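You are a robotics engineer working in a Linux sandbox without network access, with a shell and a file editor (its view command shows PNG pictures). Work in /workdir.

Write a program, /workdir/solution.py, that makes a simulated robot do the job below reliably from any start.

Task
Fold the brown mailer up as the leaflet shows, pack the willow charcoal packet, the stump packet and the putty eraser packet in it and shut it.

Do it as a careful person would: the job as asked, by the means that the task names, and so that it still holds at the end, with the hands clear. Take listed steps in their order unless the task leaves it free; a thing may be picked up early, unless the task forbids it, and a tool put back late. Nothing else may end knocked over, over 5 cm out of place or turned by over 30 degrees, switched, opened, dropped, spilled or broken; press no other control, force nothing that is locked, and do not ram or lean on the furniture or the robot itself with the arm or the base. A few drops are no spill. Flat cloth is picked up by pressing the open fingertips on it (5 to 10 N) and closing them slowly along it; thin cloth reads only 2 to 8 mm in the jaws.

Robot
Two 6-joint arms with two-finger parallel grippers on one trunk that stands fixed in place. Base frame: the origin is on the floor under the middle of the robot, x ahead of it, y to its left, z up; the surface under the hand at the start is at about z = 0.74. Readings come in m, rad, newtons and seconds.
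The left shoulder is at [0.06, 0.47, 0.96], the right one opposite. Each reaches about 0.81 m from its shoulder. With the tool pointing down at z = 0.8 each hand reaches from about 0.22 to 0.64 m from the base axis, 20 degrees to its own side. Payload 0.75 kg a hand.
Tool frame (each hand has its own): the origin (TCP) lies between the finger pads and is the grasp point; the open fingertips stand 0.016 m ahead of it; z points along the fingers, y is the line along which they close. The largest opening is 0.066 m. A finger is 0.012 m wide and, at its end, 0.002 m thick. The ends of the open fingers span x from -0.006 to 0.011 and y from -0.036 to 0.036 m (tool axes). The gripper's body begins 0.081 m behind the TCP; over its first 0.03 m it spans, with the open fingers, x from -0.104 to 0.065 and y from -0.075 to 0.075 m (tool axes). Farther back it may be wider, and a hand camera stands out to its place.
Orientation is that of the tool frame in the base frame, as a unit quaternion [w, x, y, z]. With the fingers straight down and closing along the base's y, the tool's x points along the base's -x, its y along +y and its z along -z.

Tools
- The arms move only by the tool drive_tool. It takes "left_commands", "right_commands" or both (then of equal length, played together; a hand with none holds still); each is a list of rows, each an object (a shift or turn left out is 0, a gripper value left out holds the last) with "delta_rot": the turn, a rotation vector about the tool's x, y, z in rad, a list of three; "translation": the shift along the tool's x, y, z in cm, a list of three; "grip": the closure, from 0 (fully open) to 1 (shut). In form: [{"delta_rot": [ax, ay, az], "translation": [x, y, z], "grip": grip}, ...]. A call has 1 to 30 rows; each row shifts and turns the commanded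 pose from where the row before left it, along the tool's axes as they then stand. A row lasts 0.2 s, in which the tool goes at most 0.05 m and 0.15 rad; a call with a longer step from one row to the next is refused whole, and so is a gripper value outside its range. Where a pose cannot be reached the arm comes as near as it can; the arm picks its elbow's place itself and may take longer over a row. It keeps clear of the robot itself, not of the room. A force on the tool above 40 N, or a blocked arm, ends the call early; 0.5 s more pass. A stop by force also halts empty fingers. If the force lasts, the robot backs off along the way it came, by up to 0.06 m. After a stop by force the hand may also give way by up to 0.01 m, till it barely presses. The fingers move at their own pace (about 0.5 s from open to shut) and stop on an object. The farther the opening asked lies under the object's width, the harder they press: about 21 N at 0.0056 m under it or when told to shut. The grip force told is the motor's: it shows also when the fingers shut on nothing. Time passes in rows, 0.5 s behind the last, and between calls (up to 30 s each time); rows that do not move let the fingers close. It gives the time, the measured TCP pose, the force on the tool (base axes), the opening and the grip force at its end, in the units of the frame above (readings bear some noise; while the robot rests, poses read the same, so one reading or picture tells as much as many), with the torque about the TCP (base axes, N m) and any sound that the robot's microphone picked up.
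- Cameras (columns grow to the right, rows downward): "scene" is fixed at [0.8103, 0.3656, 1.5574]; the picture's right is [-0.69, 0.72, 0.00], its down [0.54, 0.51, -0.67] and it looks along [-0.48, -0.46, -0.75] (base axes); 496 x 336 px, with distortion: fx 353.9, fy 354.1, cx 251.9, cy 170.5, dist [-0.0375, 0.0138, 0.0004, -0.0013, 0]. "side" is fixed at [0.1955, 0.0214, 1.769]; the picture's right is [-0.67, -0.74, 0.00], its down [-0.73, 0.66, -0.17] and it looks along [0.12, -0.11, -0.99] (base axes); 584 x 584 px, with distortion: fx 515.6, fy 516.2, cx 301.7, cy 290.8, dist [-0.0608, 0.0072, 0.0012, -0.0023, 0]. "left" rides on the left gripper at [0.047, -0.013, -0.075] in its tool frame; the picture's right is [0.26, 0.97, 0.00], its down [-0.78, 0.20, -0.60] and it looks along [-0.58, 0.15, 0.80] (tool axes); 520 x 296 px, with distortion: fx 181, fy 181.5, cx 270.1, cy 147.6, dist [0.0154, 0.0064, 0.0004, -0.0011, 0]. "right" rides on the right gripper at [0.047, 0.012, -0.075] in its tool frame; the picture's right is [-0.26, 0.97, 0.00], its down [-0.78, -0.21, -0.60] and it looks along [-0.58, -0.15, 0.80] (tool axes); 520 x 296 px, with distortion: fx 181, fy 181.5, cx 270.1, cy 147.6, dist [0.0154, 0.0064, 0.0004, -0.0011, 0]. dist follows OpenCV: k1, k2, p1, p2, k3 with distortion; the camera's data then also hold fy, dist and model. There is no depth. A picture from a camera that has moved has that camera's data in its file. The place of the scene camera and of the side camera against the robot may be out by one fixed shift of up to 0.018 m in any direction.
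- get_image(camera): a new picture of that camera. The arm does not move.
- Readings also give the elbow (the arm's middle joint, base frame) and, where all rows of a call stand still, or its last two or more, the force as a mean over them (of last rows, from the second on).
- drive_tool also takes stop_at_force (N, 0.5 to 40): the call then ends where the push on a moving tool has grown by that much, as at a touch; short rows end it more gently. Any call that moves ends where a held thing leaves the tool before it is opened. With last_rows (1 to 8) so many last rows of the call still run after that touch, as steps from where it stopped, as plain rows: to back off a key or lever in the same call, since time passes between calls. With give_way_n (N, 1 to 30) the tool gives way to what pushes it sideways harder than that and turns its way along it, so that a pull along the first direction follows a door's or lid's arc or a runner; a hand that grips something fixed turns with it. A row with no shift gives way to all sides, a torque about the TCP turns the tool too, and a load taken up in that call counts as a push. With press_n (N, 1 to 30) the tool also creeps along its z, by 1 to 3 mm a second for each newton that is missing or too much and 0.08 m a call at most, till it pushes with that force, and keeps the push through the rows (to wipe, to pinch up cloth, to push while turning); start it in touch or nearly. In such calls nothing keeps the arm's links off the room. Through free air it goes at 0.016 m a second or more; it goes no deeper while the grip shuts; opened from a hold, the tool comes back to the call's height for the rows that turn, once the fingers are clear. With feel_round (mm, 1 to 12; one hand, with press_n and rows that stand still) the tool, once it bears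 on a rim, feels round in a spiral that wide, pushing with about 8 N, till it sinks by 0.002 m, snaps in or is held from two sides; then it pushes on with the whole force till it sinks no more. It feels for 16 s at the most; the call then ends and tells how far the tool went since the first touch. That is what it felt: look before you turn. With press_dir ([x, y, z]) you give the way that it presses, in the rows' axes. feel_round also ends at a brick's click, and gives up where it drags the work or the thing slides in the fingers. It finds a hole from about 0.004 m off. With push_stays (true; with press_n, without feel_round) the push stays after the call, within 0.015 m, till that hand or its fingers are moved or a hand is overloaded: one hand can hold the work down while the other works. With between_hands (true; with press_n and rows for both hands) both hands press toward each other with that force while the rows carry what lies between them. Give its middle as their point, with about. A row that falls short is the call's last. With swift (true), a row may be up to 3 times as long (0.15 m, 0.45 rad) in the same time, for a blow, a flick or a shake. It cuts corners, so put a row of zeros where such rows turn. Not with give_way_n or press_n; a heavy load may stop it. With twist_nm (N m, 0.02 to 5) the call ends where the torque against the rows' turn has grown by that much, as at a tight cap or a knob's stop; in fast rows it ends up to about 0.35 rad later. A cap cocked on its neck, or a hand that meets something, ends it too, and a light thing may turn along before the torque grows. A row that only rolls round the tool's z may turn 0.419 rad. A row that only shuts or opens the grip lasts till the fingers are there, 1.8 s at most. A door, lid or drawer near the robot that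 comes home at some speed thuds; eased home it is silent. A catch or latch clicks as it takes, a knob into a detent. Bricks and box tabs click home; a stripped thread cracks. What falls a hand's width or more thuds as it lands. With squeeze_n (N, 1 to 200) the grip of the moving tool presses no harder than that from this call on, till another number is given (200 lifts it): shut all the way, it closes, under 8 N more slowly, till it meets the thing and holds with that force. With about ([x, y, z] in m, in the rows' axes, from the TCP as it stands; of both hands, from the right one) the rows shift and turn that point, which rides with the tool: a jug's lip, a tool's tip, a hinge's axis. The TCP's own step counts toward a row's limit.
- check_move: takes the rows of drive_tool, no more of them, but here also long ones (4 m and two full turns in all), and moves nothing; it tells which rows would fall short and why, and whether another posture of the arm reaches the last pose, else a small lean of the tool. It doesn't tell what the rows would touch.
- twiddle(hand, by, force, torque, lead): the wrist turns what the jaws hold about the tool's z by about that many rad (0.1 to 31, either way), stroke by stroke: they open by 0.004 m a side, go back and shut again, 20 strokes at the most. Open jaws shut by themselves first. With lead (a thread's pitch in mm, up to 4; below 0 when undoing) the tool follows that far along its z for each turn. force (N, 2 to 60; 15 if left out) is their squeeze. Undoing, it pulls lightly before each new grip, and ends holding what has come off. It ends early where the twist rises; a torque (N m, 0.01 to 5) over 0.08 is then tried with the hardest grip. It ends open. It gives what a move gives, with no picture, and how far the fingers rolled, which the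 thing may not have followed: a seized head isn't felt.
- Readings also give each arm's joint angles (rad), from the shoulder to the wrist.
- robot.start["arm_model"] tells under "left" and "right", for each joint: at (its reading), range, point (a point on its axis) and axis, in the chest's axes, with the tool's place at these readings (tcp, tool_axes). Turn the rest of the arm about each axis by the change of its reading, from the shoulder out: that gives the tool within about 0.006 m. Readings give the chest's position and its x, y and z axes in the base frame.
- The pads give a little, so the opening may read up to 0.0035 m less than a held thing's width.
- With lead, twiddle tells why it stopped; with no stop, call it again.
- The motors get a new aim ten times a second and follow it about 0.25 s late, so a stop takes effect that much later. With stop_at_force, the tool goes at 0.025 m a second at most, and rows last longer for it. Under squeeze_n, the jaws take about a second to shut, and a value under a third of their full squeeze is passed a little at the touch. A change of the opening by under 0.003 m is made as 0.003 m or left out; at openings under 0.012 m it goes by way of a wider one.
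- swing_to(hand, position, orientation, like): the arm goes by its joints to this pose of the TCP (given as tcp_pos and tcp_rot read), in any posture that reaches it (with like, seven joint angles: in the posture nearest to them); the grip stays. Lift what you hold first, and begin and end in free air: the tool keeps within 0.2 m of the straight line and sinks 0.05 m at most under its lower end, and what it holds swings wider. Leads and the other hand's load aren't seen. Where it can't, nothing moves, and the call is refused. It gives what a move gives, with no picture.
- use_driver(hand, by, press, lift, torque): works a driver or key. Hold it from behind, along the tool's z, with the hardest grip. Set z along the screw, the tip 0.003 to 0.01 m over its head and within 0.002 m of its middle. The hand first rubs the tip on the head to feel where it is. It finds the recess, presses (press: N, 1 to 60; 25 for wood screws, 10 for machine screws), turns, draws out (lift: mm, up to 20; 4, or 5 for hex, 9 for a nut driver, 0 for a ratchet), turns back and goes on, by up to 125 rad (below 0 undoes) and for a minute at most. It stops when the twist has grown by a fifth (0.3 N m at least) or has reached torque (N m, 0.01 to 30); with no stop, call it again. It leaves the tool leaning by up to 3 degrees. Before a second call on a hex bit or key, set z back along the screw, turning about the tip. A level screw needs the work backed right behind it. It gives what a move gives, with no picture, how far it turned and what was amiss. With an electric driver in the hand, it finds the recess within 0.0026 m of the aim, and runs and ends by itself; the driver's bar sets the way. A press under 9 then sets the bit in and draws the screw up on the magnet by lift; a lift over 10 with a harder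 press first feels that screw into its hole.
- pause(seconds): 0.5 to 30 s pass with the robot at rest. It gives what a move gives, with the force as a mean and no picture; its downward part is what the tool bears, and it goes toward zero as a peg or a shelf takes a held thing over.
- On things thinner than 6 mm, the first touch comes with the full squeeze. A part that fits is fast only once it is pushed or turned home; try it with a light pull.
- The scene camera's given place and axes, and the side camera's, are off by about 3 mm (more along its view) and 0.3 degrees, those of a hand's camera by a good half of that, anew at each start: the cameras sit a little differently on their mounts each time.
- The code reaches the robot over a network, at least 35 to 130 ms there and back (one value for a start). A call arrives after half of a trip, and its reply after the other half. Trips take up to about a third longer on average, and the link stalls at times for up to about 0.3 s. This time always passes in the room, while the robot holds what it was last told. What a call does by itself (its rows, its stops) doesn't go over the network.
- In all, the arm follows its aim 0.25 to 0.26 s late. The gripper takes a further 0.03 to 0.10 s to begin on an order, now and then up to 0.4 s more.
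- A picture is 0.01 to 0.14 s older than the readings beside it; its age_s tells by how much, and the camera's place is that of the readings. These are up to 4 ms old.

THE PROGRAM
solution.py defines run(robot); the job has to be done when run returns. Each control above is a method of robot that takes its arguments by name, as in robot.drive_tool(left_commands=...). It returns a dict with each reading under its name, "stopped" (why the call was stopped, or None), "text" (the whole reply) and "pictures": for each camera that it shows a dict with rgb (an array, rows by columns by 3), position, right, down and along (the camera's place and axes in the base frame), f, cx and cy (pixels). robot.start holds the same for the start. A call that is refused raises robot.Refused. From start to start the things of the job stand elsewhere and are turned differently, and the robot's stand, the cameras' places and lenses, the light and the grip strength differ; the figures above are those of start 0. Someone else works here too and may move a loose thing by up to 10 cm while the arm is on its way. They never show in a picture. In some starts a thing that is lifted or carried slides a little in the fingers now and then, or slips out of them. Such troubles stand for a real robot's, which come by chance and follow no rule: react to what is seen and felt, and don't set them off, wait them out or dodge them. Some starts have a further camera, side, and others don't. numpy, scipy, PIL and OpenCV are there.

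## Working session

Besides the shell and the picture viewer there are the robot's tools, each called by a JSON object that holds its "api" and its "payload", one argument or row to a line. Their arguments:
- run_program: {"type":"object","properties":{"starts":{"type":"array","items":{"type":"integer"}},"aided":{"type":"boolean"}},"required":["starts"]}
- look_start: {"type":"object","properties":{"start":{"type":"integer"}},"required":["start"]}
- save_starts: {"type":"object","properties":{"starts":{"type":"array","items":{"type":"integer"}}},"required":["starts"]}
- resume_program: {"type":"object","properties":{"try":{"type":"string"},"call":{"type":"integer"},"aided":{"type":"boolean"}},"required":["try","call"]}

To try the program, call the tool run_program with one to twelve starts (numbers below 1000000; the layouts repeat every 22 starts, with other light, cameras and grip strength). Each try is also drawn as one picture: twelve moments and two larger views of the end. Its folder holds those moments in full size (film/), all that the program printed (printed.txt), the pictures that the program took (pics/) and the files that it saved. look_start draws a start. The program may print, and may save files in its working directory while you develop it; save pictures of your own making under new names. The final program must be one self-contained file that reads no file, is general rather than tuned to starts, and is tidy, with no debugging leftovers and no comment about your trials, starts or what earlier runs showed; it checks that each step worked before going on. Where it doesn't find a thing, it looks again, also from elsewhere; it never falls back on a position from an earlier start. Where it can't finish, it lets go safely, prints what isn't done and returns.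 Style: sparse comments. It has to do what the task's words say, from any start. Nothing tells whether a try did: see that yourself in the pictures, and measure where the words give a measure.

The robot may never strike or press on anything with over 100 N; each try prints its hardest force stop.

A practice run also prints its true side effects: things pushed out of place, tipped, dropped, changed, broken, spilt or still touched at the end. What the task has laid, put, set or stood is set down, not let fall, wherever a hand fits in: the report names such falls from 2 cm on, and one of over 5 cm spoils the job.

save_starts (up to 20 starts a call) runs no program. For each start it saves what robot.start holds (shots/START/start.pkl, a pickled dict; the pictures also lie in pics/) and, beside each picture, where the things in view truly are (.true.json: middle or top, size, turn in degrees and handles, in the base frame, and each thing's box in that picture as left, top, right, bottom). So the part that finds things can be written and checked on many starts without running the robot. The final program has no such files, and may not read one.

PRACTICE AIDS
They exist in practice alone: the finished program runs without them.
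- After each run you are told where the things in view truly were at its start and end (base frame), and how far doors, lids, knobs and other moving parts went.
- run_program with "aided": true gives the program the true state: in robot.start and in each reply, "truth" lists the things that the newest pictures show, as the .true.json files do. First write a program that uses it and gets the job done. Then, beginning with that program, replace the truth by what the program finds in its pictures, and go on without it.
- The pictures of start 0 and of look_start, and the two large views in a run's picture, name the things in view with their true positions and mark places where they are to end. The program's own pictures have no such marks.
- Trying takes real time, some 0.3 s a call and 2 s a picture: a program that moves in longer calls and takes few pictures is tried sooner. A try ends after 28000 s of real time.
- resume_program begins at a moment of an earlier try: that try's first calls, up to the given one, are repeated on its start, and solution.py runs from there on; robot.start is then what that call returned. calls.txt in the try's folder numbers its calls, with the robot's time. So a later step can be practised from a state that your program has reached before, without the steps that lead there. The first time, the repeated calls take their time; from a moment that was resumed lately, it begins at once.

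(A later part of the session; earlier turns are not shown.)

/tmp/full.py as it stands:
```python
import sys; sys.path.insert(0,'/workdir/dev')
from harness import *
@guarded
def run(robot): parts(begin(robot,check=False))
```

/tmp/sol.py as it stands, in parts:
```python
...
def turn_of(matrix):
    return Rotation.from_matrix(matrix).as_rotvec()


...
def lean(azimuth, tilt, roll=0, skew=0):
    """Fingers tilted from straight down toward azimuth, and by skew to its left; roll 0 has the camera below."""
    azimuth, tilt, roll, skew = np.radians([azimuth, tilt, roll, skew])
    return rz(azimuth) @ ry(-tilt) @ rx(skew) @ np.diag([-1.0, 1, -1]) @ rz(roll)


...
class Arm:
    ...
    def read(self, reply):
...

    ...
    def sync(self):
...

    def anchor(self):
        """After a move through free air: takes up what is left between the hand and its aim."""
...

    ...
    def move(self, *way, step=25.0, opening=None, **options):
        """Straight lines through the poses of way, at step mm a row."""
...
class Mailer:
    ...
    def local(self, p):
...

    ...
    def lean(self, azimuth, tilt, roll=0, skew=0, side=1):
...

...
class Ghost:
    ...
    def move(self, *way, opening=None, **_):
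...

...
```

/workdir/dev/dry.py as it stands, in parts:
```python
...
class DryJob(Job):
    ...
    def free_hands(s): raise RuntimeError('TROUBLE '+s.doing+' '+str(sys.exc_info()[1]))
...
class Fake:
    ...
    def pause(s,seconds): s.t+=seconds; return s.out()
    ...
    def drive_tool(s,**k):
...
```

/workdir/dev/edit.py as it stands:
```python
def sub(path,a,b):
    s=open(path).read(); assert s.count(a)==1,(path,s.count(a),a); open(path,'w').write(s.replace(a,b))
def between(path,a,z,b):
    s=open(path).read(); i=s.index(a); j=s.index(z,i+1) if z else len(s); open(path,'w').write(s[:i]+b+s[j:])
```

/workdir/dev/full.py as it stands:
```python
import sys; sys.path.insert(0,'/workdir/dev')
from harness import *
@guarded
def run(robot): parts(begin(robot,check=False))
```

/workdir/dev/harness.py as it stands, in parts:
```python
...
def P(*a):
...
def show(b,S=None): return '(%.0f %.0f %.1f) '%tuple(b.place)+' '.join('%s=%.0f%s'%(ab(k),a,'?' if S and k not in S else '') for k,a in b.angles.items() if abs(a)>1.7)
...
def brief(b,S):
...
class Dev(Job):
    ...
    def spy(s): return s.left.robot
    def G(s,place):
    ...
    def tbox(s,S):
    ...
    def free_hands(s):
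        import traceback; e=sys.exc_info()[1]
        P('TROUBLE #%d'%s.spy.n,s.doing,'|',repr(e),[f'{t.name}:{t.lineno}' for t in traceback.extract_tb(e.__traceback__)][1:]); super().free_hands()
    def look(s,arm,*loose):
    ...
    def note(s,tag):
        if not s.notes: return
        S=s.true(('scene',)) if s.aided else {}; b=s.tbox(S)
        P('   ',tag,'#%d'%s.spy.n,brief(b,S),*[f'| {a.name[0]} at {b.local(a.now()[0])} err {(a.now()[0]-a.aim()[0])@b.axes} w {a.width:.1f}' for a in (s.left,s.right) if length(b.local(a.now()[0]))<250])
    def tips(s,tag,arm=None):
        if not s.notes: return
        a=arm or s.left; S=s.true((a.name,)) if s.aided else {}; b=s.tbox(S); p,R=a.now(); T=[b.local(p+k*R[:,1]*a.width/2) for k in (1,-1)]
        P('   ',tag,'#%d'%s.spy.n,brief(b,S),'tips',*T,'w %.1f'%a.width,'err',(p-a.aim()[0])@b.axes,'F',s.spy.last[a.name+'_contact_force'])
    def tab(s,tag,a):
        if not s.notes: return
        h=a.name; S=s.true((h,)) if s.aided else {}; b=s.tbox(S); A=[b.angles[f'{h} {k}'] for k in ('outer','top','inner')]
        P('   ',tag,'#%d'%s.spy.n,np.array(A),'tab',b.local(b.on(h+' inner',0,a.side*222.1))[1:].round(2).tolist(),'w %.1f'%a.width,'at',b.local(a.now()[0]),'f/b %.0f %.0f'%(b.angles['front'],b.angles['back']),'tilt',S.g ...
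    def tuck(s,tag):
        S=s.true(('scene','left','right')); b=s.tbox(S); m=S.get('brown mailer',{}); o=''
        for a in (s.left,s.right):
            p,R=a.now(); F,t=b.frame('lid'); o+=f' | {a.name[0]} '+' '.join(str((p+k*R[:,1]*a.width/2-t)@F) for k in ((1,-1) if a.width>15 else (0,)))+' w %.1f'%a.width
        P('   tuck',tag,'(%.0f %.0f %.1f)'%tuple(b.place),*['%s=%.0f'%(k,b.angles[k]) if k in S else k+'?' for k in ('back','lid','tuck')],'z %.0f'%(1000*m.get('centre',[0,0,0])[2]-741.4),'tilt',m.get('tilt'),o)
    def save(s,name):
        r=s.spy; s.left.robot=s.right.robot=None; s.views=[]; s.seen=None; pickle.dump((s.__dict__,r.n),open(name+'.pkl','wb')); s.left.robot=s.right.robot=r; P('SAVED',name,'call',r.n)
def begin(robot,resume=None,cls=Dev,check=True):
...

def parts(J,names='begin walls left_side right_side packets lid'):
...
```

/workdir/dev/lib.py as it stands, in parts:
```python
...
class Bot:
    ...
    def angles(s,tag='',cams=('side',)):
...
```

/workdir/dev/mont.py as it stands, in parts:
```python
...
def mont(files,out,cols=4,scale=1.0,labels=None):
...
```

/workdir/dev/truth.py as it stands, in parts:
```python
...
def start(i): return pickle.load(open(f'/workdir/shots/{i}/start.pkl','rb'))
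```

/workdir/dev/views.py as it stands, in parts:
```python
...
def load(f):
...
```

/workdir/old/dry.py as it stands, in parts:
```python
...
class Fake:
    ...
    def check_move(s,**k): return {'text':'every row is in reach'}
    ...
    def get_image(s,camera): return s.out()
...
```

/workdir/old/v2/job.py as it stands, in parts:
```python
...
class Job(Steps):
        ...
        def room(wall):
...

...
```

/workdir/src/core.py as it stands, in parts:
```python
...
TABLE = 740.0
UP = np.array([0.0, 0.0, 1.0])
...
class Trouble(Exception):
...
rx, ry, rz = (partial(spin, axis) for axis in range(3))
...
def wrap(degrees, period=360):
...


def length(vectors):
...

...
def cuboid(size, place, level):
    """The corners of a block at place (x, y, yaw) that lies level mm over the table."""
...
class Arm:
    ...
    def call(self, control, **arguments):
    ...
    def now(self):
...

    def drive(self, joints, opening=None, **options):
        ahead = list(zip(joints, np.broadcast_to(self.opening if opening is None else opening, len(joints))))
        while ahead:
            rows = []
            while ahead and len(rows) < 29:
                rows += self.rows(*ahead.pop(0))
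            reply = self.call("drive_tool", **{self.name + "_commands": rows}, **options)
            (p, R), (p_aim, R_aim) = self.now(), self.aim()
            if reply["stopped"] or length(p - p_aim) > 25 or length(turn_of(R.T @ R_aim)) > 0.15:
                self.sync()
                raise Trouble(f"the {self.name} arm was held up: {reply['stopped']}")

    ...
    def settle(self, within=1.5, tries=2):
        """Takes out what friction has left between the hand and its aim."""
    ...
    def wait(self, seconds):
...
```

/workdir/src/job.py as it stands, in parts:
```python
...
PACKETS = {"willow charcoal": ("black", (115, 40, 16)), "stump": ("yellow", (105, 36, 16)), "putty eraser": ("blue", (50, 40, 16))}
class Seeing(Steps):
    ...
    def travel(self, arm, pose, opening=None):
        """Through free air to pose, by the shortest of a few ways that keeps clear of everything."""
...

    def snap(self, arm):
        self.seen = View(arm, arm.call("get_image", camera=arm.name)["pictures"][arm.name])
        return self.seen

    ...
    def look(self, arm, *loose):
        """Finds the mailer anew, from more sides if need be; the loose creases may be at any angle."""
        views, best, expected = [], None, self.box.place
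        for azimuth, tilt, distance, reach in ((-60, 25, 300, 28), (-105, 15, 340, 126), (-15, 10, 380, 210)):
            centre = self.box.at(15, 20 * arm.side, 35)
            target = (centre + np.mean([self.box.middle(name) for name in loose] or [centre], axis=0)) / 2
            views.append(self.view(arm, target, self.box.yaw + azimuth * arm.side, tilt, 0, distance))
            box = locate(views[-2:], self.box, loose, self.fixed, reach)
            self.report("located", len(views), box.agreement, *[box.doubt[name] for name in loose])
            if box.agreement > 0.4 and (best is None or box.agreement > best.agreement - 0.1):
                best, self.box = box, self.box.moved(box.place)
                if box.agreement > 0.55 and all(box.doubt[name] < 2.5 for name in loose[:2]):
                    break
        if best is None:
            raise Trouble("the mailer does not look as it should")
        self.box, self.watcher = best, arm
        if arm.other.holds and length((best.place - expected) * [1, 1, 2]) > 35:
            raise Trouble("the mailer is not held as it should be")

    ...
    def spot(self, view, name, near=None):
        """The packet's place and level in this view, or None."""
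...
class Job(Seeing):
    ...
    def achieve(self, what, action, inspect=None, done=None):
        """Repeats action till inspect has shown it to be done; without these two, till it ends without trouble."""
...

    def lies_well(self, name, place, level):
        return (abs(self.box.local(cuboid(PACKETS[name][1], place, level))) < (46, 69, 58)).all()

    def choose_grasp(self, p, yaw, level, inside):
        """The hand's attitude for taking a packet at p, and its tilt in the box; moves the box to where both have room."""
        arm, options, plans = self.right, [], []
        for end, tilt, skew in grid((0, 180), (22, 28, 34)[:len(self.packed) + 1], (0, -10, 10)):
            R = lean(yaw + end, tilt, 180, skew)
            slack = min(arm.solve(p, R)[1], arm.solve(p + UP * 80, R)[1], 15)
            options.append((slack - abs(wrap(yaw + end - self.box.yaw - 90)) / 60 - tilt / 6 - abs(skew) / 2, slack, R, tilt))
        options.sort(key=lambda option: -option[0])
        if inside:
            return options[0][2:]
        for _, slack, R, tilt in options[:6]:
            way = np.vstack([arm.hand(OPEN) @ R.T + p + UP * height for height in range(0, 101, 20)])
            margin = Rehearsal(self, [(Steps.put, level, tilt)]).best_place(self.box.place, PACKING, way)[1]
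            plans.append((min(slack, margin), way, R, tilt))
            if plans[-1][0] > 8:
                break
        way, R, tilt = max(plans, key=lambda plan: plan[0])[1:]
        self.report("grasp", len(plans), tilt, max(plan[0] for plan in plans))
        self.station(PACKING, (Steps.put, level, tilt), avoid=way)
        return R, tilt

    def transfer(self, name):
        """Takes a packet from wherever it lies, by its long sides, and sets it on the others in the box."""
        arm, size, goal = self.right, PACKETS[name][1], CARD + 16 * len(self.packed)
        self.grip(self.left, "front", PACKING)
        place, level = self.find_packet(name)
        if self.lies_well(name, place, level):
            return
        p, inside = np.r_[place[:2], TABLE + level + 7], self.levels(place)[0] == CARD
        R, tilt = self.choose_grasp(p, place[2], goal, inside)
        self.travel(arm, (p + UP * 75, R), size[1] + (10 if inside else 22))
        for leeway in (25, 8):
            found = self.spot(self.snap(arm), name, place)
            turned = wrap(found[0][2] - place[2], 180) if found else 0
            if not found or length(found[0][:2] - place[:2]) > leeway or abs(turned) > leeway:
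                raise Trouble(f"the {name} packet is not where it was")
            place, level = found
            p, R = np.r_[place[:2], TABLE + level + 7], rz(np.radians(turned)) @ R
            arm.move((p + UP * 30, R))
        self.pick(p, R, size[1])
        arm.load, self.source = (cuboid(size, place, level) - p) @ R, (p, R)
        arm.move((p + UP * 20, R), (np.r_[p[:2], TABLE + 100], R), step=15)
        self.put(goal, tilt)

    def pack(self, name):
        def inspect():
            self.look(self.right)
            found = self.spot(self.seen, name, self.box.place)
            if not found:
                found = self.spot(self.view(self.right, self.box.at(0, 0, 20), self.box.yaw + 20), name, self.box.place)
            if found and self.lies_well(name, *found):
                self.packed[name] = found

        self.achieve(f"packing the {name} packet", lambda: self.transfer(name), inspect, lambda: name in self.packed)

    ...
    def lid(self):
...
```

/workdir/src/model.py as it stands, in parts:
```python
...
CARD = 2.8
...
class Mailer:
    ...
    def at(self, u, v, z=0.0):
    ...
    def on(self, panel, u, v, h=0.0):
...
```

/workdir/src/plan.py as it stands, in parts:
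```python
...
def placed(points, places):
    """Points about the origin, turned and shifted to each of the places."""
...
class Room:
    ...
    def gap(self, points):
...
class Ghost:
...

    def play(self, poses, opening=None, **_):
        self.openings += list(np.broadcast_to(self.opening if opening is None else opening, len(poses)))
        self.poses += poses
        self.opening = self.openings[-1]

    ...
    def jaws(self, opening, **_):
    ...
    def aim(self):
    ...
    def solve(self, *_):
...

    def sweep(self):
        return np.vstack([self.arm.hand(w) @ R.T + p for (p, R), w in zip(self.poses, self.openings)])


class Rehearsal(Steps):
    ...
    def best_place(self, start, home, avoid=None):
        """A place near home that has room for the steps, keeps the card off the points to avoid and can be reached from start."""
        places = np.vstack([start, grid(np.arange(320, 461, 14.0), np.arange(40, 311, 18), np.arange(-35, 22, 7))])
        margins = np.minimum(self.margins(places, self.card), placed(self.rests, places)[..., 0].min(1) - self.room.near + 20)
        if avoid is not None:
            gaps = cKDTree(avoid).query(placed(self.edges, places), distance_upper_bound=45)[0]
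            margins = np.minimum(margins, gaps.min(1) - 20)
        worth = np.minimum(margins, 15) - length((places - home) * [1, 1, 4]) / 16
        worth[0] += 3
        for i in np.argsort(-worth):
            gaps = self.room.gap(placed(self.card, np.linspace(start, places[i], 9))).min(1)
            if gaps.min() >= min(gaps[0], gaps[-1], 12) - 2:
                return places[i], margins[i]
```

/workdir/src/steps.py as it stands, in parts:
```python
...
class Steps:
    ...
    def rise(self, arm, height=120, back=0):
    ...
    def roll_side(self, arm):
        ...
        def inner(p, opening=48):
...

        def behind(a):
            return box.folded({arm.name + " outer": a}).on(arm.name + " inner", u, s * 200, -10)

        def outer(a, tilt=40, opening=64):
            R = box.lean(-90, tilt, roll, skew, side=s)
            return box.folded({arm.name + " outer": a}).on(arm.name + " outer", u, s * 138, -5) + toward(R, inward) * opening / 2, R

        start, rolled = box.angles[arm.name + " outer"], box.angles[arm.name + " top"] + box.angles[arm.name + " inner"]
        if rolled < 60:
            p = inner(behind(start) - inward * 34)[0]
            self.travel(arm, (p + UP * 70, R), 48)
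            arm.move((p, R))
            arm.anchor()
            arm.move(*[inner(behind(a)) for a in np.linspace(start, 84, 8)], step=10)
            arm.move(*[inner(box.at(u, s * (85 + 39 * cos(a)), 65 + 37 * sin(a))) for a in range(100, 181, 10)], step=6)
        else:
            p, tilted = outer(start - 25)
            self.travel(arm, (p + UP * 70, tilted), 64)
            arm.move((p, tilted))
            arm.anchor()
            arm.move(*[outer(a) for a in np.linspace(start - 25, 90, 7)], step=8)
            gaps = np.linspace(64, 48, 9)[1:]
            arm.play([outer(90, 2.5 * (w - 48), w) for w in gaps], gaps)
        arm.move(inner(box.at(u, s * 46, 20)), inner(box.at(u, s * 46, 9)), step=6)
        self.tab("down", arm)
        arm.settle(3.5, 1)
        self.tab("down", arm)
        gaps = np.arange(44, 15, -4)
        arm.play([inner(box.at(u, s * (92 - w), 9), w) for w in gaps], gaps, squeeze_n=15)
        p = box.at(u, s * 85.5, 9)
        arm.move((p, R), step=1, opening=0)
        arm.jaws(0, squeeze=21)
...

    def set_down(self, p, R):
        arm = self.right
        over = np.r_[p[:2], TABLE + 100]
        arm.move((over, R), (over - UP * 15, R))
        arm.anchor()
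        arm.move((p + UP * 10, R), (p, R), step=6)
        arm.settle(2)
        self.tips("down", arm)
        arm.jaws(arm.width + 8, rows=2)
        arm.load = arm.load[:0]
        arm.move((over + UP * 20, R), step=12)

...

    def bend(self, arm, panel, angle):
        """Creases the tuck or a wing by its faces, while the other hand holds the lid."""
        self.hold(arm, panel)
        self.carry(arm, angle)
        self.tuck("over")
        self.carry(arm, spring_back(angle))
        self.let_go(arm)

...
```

View /workdir/v/a.png

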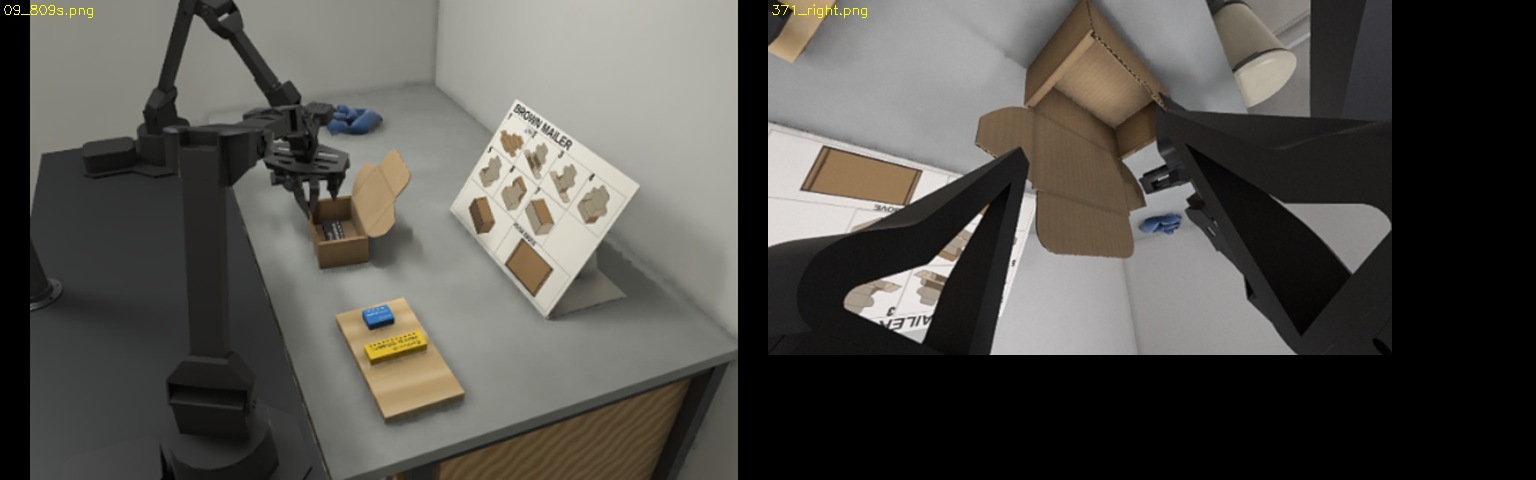

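```bash
cd /workdir; cat > solution.py <<'E'
import sys; sys.path.insert(0,'/workdir/dev')
from harness import *
from PIL import Image
@guarded
def run(robot):
    J=begin(robot,'089_start44/right_side',check=True); L,R=J.left,J.right
    d=pickle.load(open('/workdir/runs/089_start44/v0330.pkl','rb')); J.box=box=d['box']
    for a,x in zip((L,R),d['arms']): a.__dict__.update(x); a.read(robot.start)
    def st(tag,pics=True):
        r=J.spy.pause(seconds=0.5); L.read(r); R.read(r); Rr=box.lean(90,22,180)
        P(tag,'L',box.local(L.now()[0]),r['left_contact_force'],'R',box.local(R.now()[0]),np.degrees(turn_of(Rr.T@R.now()[1])),r['right_contact_force'],r['right_ft_torque'],R.width,np.degrees(R.q))
        if pics:
            S={}
            for c in ('scene','side','left','right'):
                with suppress(Exception): o=J.spy.get_image(camera=c); Image.fromarray(np.asarray(o['pictures'][c]['rgb'])).save(f'my_{tag}_{c}.png'); S.update(J.spy.truth)
            P(show(J.tbox(S),S),S.get('willow charcoal packet'))
    P(robot.start['text']); st('stuck')
    P(J.spy.check_move(right_commands=[{'translation':[0,0,1]}]*3)['text'])
    R.sync(); Rr=box.lean(90,22,180); R.move((box.at(-3,5,90),Rr)); R.anchor(); st('up',False)
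    for z in range(80,9,-10):
        R.move((box.at(-3,5,z),Rr),step=6); st('z%d'%z,z in (50,30))
E
```

```text
(no output)
```

{"api": "resume_program", "payload": {
  "try": "089_start44",
  "call": 337,
  "aided": true
}}

```text
start 44: the program ran to its end; ended at 755 s after 41 calls; force stops 0; side effects: mailer front is still touched; willow pack is still touched; mailer lid is still touched; mailer left roll is still touched; picture: runs/092_start44/film.png
truly, at the start (base frame, m): brown mailer middle [0.308, 0.128, 0.741], turned -89.0 degrees; willow charcoal packet middle [0.372, -0.363, 0.766], turned -179.0 degrees; brown mailer inside top [0.312, 0.128, 0.743], turned -89.0 degrees; stump packet middle [0.37, -0.278, 0.766], turned -179.0 degrees; putty eraser packet middle [0.369, -0.193, 0.766], turned -179.0 degrees; goods board middle [0.37, -0.278, 0.749], turned -179.0 degrees; brown mailer right outer wall middle [0.311, 0.008, 0.741], turned to -0.0 degrees (shut 90.0, open 0.0); brown mailer right back ear middle [0.392, 0.022, 0.741], turned to 0.0 degrees (shut 90.0, open 0.0); brown mailer back wall middle [0.391, 0.13, 0.741], turned to -0.0 degrees (shut 90.0, open 0.0); brown mailer right wall top middle [0.311, -0.027, 0.741], turned to -0.0 degrees (shut 90.0, open 0.0); brown mailer right front ear middle [0.229, 0.019, 0.741], turned to -0.0 degrees (shut 90.0, open 0.0); brown mailer front wall middle [0.226, 0.126, 0.741], turned to 0.0 degrees (shut 90.0, open 0.0); brown mailer right inner wall middle [0.312, -0.061, 0.741], turned to -0.0 degrees (shut 90.0, open 0.0); brown mailer right lid wing middle [0.475, 0.031, 0.741], turned to 0.0 degrees (shut 90.0, open 0.0); brown mailer lid middle [0.473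, 0.131, 0.741], turned to -0.0 degrees (shut 90.0, open 0.0); brown mailer left back ear middle [0.388, 0.237, 0.741], turned to 0.0 degrees (shut 90.0, open 0.0)
truly, at the end (base frame, m): brown mailer middle [0.371, 0.102, 0.741], turned -97.0 degrees; willow charcoal packet middle [0.369, 0.105, 0.766], turned 83.0 degrees; brown mailer inside top [0.375, 0.101, 0.743], turned -97.0 degrees; stump packet middle [0.37, -0.278, 0.766], turned -179.0 degrees; putty eraser packet middle [0.369, -0.193, 0.766], turned -179.0 degrees; brown mailer front wall middle [0.32, 0.108, 0.773], turned to 90.8 degrees (shut 90.0, open 0.0); brown mailer back wall middle [0.423, 0.096, 0.773], turned to 89.4 degrees (shut 90.0, open 0.0); brown mailer left wall top middle [0.381, 0.186, 0.804], turned to 94.7 degrees (shut 90.0, open 0.0); brown mailer left inner wall middle [0.381, 0.183, 0.773], turned to 84.6 degrees (shut 90.0, open 0.0); brown mailer left outer wall middle [0.381, 0.19, 0.773], turned to 89.6 degrees (shut 90.0, open 0.0); brown mailer right inner wall middle [0.362, 0.021, 0.774], turned to 92.1 degrees (shut 90.0, open 0.0); brown mailer right outer wall middle [0.361, 0.014, 0.773], turned to 89.6 degrees (shut 90.0, open 0.0); brown mailer right front ear middle [0.333, 0.02, 0.771], turned to 89.5 degrees (shut 90.0, open 0.0); brown mailer right wall top middle [0.361, 0.017, 0.805], turned to 87.2 degrees (shut 90.0, open 0.0); brown mailer lid middle [0.458, 0.092, 0.84], turned to -43.9 degrees (shut 90.0, open 0.0); brown mailer right lid wing middle [0.446, -0.008, 0.84], turned to -0.0 degrees (shut 90.0, open 0.0)
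truly, parts that move: brown mailer right outer wall turns from 90 (shut) to 0 (open) degrees: -0 at the start, -0 to 90.5 on the way, 89.6 at the end; brown mailer right back ear turns from 90 (shut) to 0 (open) degrees: 0 at the start, -12 to 159.1 on the way, 89.4 at the end; brown mailer back wall turns from 90 (shut) to 0 (open) degrees: -0 at the start, -0 to 143.6 on the way, 89.4 at the end; brown mailer right wall top turns from 90 (shut) to 0 (open) degrees: -0 at the start, -0 to 98.6 on the way, 87.2 at the end; brown mailer right front ear turns from 90 (shut) to 0 (open) degrees: -0 at the start, -21.6 to 153.8 on the way, 89.5 at the end; brown mailer front wall turns from 90 (shut) to 0 (open) degrees: 0 at the start, -0.5 to 145.9 on the way, 90.8 at the end; brown mailer right inner wall turns from 90 (shut) to 0 (open) degrees: -0 at the start, -0 to 109.6 on the way, 92.1 at the end; brown mailer right lid wing turns from 90 (shut) to 0 (open) degrees: 0 at the start, 0 to 0 on the way, -0 at the end
```

```bash
cd /workdir; cat runs/092*/log.txt | cut -c1-400; ls runs/092*
```

```text
t: 732.2
left_tcp_pos: [0.3224, 0.1545, 0.7917]
left_tcp_rot: [-0.276, -0.605, 0.72, -0.196]
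left_contact_force: [-1.6, 6.1, 6.5]
left_ft_torque: [-0.08, -0.01, 0.08]
left_gripper_width: 0.0022
left_grip_force: 32.9
left_joint angles: [0.578, 0.48, 0.0, 2.098, 1.194, 0.71, 0.97]
left_elbow: [0.22, 0.3659, 1.1989]
right_tcp_pos: [0.3745, 0.1037, 0.7972]
right_tcp_rot: [-0.183, 0.759, 0.607, 0.149]
right_contact_force: [-10.6, -20.4, 19.8]
right_ft_torque: [-0.4, 0.51, 0.56]
right_gripper_width: 0.0394
right_grip_force: 9.1
right_joint angles: [0.993, 1.035, 0.0, 0.833, 0.325, 0.89, 2.628]
right_elbow: [0.217, -0.2282, 1.062]
right joints allow a turn about the tool's z of: [0.349, -5.585]
chest position: [-0.0003, -0.0003, 0.9599]
chest axes: [[1.0, 0.0, 0.0004], [0.0, 1.0, 0.0003], [-0.0004, -0.0003, 1.0]]
stuck L [-43.7  38.5  45.9] [-1.4, 5.6, 6.5] R [-2.2 17.6 36.8] [-0.3  2.6 -0.6] [-9.1, -18.7, 19.2] [-0.42, 0.52, 0.55] 39.0 [ 56.9  59.3  47.7  18.6  50.9 150.6]
(382 101 -6.0) front=91 back=89 lid=-38 Lfe=90 Lbe=89 Louter=90 Ltop=95 Linner=85 Rfe=90 Rbe=89 Router=90 Rtop=87 Rinner=92 {'name': 'willow charcoal packet', 'centre': [0.368, 0.114, 0.79], 'size': [0.115, 0.04, 0.016], 'yaw': 84.0, 'tilt': 47, 'foot_top_z': [0.743, 0.838]}
  call 317 ['every row is in reach']
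every row is in reach
up L [-47.7  33.9  46.1] [-2.0, 4.1, 6.0] R [-4.9  5.7 77.2] [-0.3 -0.2  0.4] [12.8, 19.6, -5.9] [0.3, -0.09, -0.1] 39.0 [ 57.1  54.6  48.3  16.2  57.3 153.9]
z80 L [-47.7  33.9  46. ] [-2.8, 3.9, 7.1] R [-6.   3.1 77.4] [ 0.4 -0.7  0.2] [5.6, 9.1, -7.9] [0.18, -0.27, -0.09] 39.0 [ 56.9  54.5  48.3  16.8  58.2 153.2]
z70 L [-47.6  33.8  46. ] [-2.4, 2.8, 6.8] R [-6.2  1.6 63.3] [ 0.8 -1.2  0.2] [-2.8, -5.0, 3.2] [-0.26, 0.1, 0.08] 39.0 [ 56.8  55.7  48.4  17.   57.6 152.7]
z60 L [-47.6  33.8  46. ] [-2.5, 2.0, 7.0] R [-4.8  2.6 56.1] [ 0.3 -0.9  0.1] [1.3, 1.0, 4.2] [-0.16, 0.27, 0.09] 39.0 [ 56.8  56.3  48.9  16.9  56.  152.5]
z50 L [-47.5  33.7  46.1] [-1.3, 3.1, 6.1] R [-4.1  2.8 46.1] [ 0.2 -0.9  0.1] [1.0, 1.0, 3.7] [-0.32, 0.09, 0.08] 39.0 [ 56.8  57.2  49.   16.9  55.  152.4]
(377 96 -6.8) front=91 back=89 lid=-38 Lfe=89? Lbe=89? Louter=90 Ltop=95 Linner=85 Rfe=90 Rbe=89? Router=90 Rtop=87 Rinner=92 {'name': 'willow charcoal packet', 'centre': [0.364, 0.1, 0.8], 'size': [0.115, 0.04, 0.016], 'yaw': 83.0, 'tilt': 43, 'foot_top_z': [0.754, 0.845]}
z40 L [-47.5  33.7  46.1] [-2.1, 3.0, 6.5] R [-4.8  2.5 35.7] [ 0.3 -1.   0.1] [0.6, 0.1, 4.8] [-0.29, 0.11, 0.13] 39.0 [ 56.8  58.1  49.3  17.1  53.9 152.1]
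z30 L [-47.5  33.7  46.1] [-2.1, 2.8, 7.1] R [-4.4  5.1 30.5] [ 0.2 -0.4  0.2] [-6.5, -9.7, 8.2] [-0.38, 0.17, 0.21] 38.9 [ 56.9  58.7  49.3  17.4  52.7 152. ]
(377 96 -6.8) front=91 back=89 lid=-38 Lfe=89? Lbe=89? Louter=90 Ltop=95 Linner=85 Rfe=90 Rbe=89? Router=90 Rtop=87 Rinner=92 {'name': 'willow charcoal packet', 'centre': [0.364, 0.103, 0.785], 'size': [0.115, 0.04, 0.016], 'yaw': 83.0, 'tilt': 38, 'foot_top_z': [0.743, 0.827]}
z20 L [-47.6  33.6  46.1] [-0.5, 2.7, 5.9] R [-0.7  3.6 18.9] [ 0.  -0.5  0.4] [-0.4, -1.0, 5.7] [-0.4, 0.17, 0.17] 38.9 [ 56.5  59.9  49.2  17.5  51.7 151.6]
z10 L [-47.7  33.6  46.1] [-0.6, 2.3, 5.8] R [ 0.   4.  11.2] [-0.1 -0.3  0.3] [-9.0, -14.2, 7.6] [-0.19, -0.08, 0.04] 39.0 [ 56.5  60.7  49.1  17.6  50.8 151.3]
calls.txt
film
film.png
log.txt
my_stuck_left.png
my_stuck_right.png
my_stuck_scene.png
my_stuck_side.png
my_z30_left.png
my_z30_right.png
my_z30_scene.png
my_z30_side.png
my_z50_left.png
my_z50_right.png
my_z50_scene.png
my_z50_side.png
pics
printed.txt
solution.py
```

```bash
cd /workdir
python3 - <<'E'
import sys; sys.path.insert(0,'dev')
import cv2
from mont import mont
d='runs/092_start44/'
s=cv2.imread(d+'my_z50_scene.png'); 
mont([d+'my_stuck_scene.png',d+'my_stuck_right.png',d+'my_z50_right.png',d+'my_z50_left.png'],'v/a.png',2,1.4)
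E
```

```text
(no output)
```

View /workdir/v/a.png

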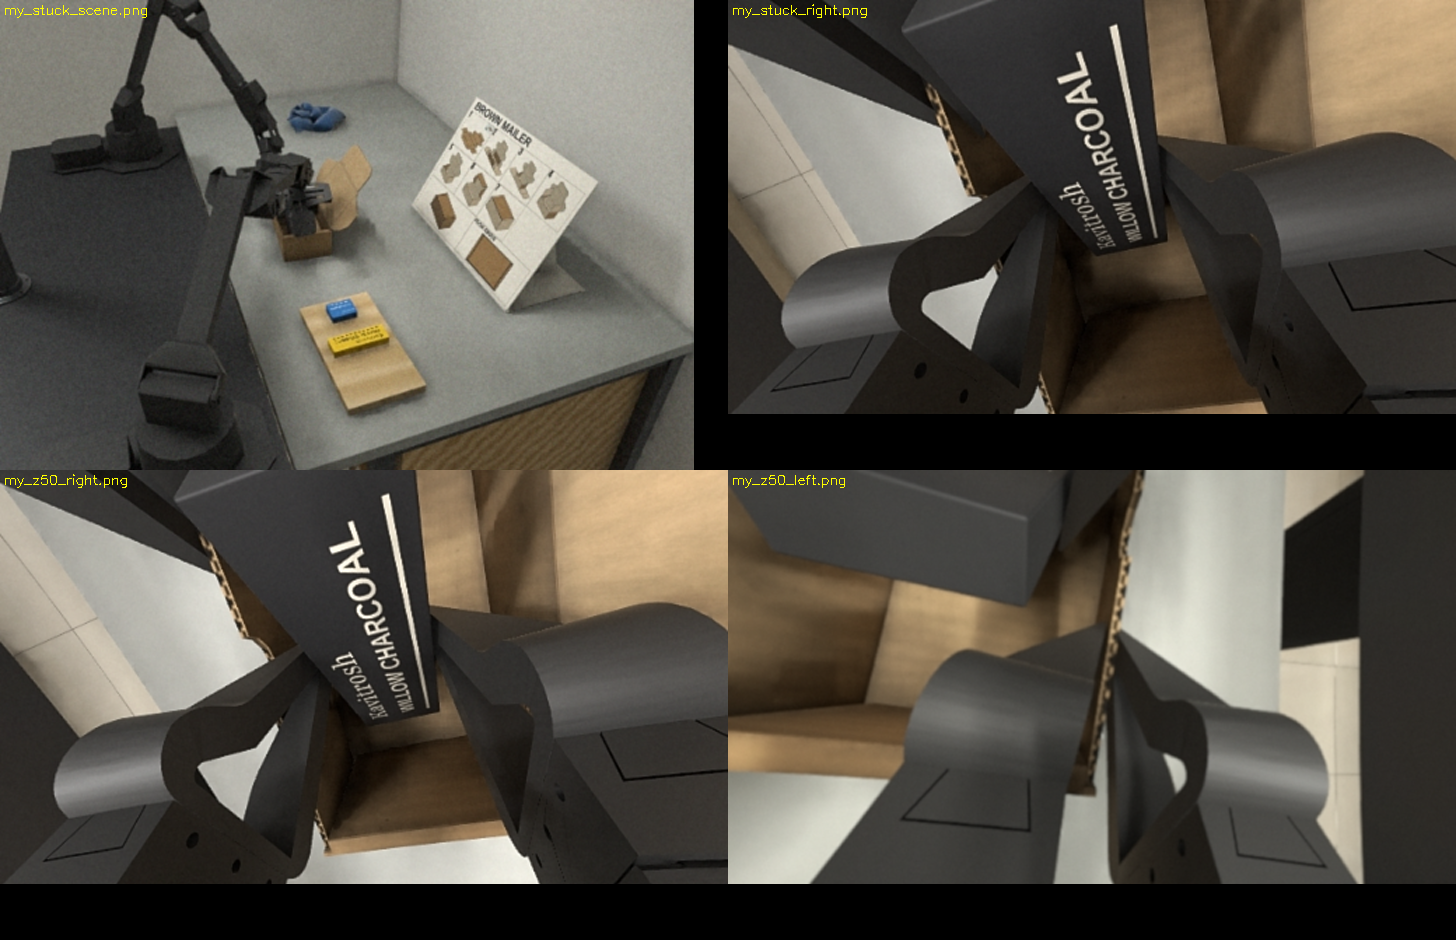

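```bash
cd /workdir; mkdir -p old/src_089; cp src/*.py old/src_089/; cat > /tmp/e.py <<'E'
import sys; sys.path.insert(0,'/workdir/dev')
from edit import *
C,S,J,PL='/workdir/src/core.py','/workdir/src/steps.py','/workdir/src/job.py','/workdir/src/plan.py'
between(C,'    def drive(self','    def play(self','''    def grips(self):
        return self.opening == 0 and bool(self.holds or len(self.load))

    def drive(self, joints, opening=None, **options):
        ahead, stops = list(zip(joints, np.broadcast_to(self.opening if opening is None else opening, len(joints)))), 0
        while ahead:
            rows, sent = [], []
            while ahead and len(rows) < 29:
                sent.append(ahead.pop(0))
                rows += self.rows(*sent[-1])
            stop = self.call("drive_tool", **{self.name + "_commands": rows}, **options)["stopped"]
            (p, R), (p_aim, R_aim) = self.now(), self.aim()
            if stop or length(p - p_aim) > 25 or length(turn_of(R.T @ R_aim)) > 0.15:
                self.sync()
                # Card that the fingers only push or guide may well part from them.
                concerned = self.other if self.other.name + " hand" in str(stop) else self
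                if "left the tool" not in str(stop) or concerned.grips() or stops > 2:
                    raise Trouble(f"the {self.name} arm was held up" + (f" ({stop})" if stop else ""))
                ahead, stops = sent[np.argmin([abs(q - self.q).max() for q, _ in sent]):] + ahead, stops + 1
                self.opening = self.width

''')
between(S,'''        def outer(a, tilt=40''','''        start, rolled''','')
between(S,'''            p, tilted = outer(start - 25)''','''        arm.move(inner(box.at(u, s * 46, 20))''','''            ridge = box.on(arm.name + " outer", u, s * 151)
            self.travel(arm, inner(ridge + inward * 30 + UP * 85, 64), 64)
            arm.move(inner(ridge + inward * 30 + UP * 55, 64))
            arm.anchor()
            arm.move(inner(ridge + inward * 30 + UP * 15, 64), inner(ridge + inward * 55 - UP * 11, 64), step=8)
            self.tab("astride", arm)
            arm.move(inner(box.at(u, s * 46, 34)), step=5, opening=48)
            self.tab("up", arm)
''')
between(S,'    def set_down(self','    def bend(self','''    def set_down(self, p, R, aside=np.zeros(3)):
        """Lowers the packet to p; down to the height of the walls it keeps aside by that much."""
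        arm = self.right
        over = np.r_[p[:2], TABLE + 100] + aside
        arm.move((over, R), (over - UP * 5, R))
        arm.anchor()
        arm.move((over - UP * 38, R), (p + UP * 8, R), (p, R), step=6)
        arm.settle(2)
        self.tips("down", arm)
        arm.jaws(arm.width + 8, rows=2)
        arm.load = arm.load[:0]
        arm.move((p + UP * 22, R), (over + UP * 20, R), step=12)

    def put(self, level, tilt):
        arm, box = self.right, self.box
        R = box.lean(90, tilt, 180)
        self.travel(arm, (box.at(-15, -170, 115), R))
        self.set_down(box.at(-3, 2, level + 7), R, box.axes @ [6, -10, 0])
        arm.move((box.at(-15, -150, 135), R))

''')
sub(J,'''    def snap(self, arm):
''','''    def snap(self, arm):
        arm.wait(0.5)
''')
sub(J,'''                if box.agreement > 0.55 and all(box.doubt[name] < 2.5 for name in loose[:2]):
''','''                surprise = len(views) == 1 and any(abs(box.angles[name] - self.box.angles[name]) > 18 for name in loose)
                if box.agreement > 0.55 and all(box.doubt[name] < 2.5 for name in loose[:2]) and not surprise:
''')
between(J,'    def lies_well(self','    def choose_grasp','''    def accept(self, name, place, level):
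        """Counts the packet as packed if it lies inside the box, clear of the walls and the lid."""
        if (abs(self.box.local(cuboid(PACKETS[name][1], place, level))) < (46, 75, 58)).all():
            self.packed[name] = place
        return name in self.packed

''')
sub(J,"        if self.lies_well(name, place, level):\n","        if self.accept(name, place, level):\n")
sub(J,'''            turned = wrap(found''','''            if found and self.accept(name, *found):
                return self.rise(arm, 135)
            turned = wrap(found''')
between(J,'''            found = self.spot(self.seen, name, self.box.place)''','''        self.achieve(f"packing''','''            for again in (False, True):
                view = self.view(self.right, self.box.at(0, 0, 20), self.box.yaw + 20) if again else self.seen
                found = self.spot(view, name, self.box.place)
                if name in self.packed or found and self.accept(name, *found):
                    return

''')
sub(J,'''        arm, size, goal = self.right, PACKETS[name][1], CARD + 16 * len(self.packed)''','''        arm, size, goal = self.right, PACKETS[name][1], CARD + 16 * len(self.packed)''')
sub(PL,'''    def sweep(self):''','''    def can_carry(self, places):
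        """Whether the arm can take what it holds through these places."""
        p, R = self.poses[0]
        q, slack = self.arm.solve(placed(p[None], places)[:, 0], rz(np.radians(places[:, 2])) @ R)
        return slack.min() >= min(slack[0], 0) and abs(np.diff(q, axis=0)).max() < 1

    def sweep(self):''')
sub(PL,'''        for i in np.argsort(-worth):
            gaps = self.room.gap(placed(self.card, np.linspace(start, places[i], 9))).min(1)
            if gaps.min() >= min(gaps[0], gaps[-1], 12) - 2:
''','''        holder = self.left if self.left.arm.holds else self.right
        for i in np.argsort(-worth):
            way = np.linspace(start, places[i], 9)
            gaps = self.room.gap(placed(self.card, way)).min(1)
            if gaps.min() >= min(gaps[0], gaps[-1], 12) - 2 and holder.can_carry(way):
''')
E
python3 /tmp/e.py && cp dev/full.py solution.py && sed -n '/def roll_side/,/def bend_lid/p' src/steps.py | head -45 && python3 dev/dry.py 0,7,21 2>&1 | cut -c1-220
```

```text
    def roll_side(self, arm):
        """One finger pushes the inner wall over and down, the other comes down outside, and the jaws close."""
        box, s = self.box, arm.side
        inward = box.axes @ [0, -s, 0]
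        roll, skew, u = ATTITUDE[arm.name]["roll"]
        R = box.lean(-90, 0, roll, skew, side=s)

        def inner(p, opening=48):
            return p - toward(R, inward) * opening / 2, R

        def behind(a):
            return box.folded({arm.name + " outer": a}).on(arm.name + " inner", u, s * 200, -10)

        start, rolled = box.angles[arm.name + " outer"], box.angles[arm.name + " top"] + box.angles[arm.name + " inner"]
        if rolled < 60:
            p = inner(behind(start) - inward * 34)[0]
            self.travel(arm, (p + UP * 70, R), 48)
            arm.move((p, R))
            arm.anchor()
            arm.move(*[inner(behind(a)) for a in np.linspace(start, 84, 8)], step=10)
            arm.move(*[inner(box.at(u, s * (85 + 39 * cos(a)), 65 + 37 * sin(a))) for a in range(100, 181, 10)], step=6)
        else:
            ridge = box.on(arm.name + " outer", u, s * 151)
            self.travel(arm, inner(ridge + inward * 30 + UP * 85, 64), 64)
            arm.move(inner(ridge + inward * 30 + UP * 55, 64))
            arm.anchor()
            arm.move(inner(ridge + inward * 30 + UP * 15, 64), inner(ridge + inward * 55 - UP * 11, 64), step=8)
            self.tab("astride", arm)
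            arm.move(inner(box.at(u, s * 46, 34)), step=5, opening=48)
            self.tab("up", arm)
        arm.move(inner(box.at(u, s * 46, 20)), inner(box.at(u, s * 46, 9)), step=6)
        self.tab("down", arm)
        arm.settle(3.5, 1)
        self.tab("down", arm)
        gaps = np.arange(44, 15, -4)
        arm.play([inner(box.at(u, s * (92 - w), 9), w) for w in gaps], gaps, squeeze_n=15)
        p = box.at(u, s * 85.5, 9)
        arm.move((p, R), step=1, opening=0)
        arm.jaws(0, squeeze=21)
        self.tab("shut", arm)
        arm.jaws(0, squeeze=6, rows=1)
        arm.move(*[(p, box.lean(-90, -tilt, roll, skew, side=s)) for tilt in (3, 6, 9, 9)])
        self.tab("tilted", arm)
        arm.jaws(24, rows=1)
        self.tab("open", arm)
start 0  margins 15 21 17 9 12 17 16 14 15 16 17 26 14 14 14 14 14 14 9 time 996
start 7  margins 15 14 16 18 17 16 14 15 16 17 26 14 14 14 14 14 14 9 time 962
start 21  margins 15 14 16 16 15 14 5 14 10 17 26 14 14 14 14 14 14 8 time 966
    right back ear right_ear/at_side/sweep_ear | room 5 [353. -68. 778.]
```

```bash
cd /workdir; cat > /tmp/e.py <<'E'
import sys; sys.path.insert(0,'/workdir/dev')
from edit import *
H,S='/workdir/dev/harness.py','/workdir/src/steps.py'
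sub(S,'''        arm.move((over, R), (over - UP * 5, R))
''','''        self.tips("carried", arm)
        arm.move((over, R), (over - UP * 5, R))
''')
sub(H,'''        P('   ',tag,'#%d'%s.spy.n,brief(b,S),'tips',*T,'w %.1f'%a.width,'err',(p-a.aim()[0])@b.axes,'F',s.spy.last[a.name+'_contact_force'])
''','''        o=''
        if len(a.load):
            t=S.get(s.doing[12:]); T=[b.local(p)]
            if t: o='packet %s tilt %s'%(b.local(np.r_[s.G([*(1000*np.array(t['centre'][:2])),0])[:2],1000*t['centre'][2]])-T[0],t.get('tilt'))
        P('   ',tag,'#%d'%s.spy.n,brief(b,S),'tips',*T,'w %.1f'%a.width,'err',(p-a.aim()[0])@b.axes,'F',s.spy.last[a.name+'_contact_force'],o)
        s.fault(tag,a)
''')
sub(H,'''    def save(s,name):''','''    faults=()
    def fault(s,tag,arm=None):
        for f in s.faults:
            if f[0] in s.doing and f[1]==tag:
                s.faults=[g for g in s.faults if g is not f]; P('FAULT',f)
                if f[2:]: s.spy.drive_tool(right_commands=[{'grip':0.1}]); s.spy.drive_tool(right_commands=[{'grip':1}]); s.right.wait(0.5)
                raise Trouble('injected')
    def save(s,name):''')
sub(H,'''if f'{h} {k}' not in S] or '')
''','''if f'{h} {k}' not in S] or '')
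        s.fault(tag)
''')
sub(H,''' if length(b.local(a.now()[0]))<250])
''',''' if length(b.local(a.now()[0]))<250])
        s.fault(tag)
''')
sub(H,'''m.get('tilt'),o)
''','''m.get('tilt'),o)
        s.fault(tag)
''')
sub(H,'''[1:]); super().free_hands()''','''[1:])
        if 'injected' not in str(e):
            from PIL import Image
            S={}
            for c in ('scene','left','right'): Image.fromarray(np.asarray(s.spy.get_image(camera=c)['pictures'][c]['rgb'])).save('my_%d_%s.png'%(s.spy.n,c)); S.update(s.spy.truth)
            b=s.tbox(S); P('   state',show(b,S),*[f'| {a.name[0]} {b.local(a.now()[0])} w {a.width:.1f}' for a in (s.left,s.right)])
        super().free_hands()''')
open('/workdir/dev/faulty.py','w').write('''import sys,os; sys.path.insert(0,'/workdir/dev')
from harness import *
FAULTS={66:[('rolling in the left','down')],67:[('rolling in the right','down')],68:[('rolling in the left','shut'),('stump','carried',1)],69:[('rolling in the right','shut'),('lid panel','caged')],
 70:[('willow','carried',1)],71:[('right wing','wing 130')],72:[('putty','carried',1),('left wing','wing 130')],73:[('lid panel','tuck in')]}
@guarded
def run(robot):
    J=begin(robot,check=False)
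    if 'start' in os.getcwd(): J.faults=FAULTS.get(int(os.getcwd().split('start')[-1].split('/')[0]),())
    parts(J)
''')
E
python3 /tmp/e.py && cp dev/faulty.py solution.py && python3 dev/dry.py 3 | cut -c1-200
```

```text
start 3  margins 15 14 16 18 17 16 14 15 18 17 26 14 14 14 14 14 14 9 time 966
```

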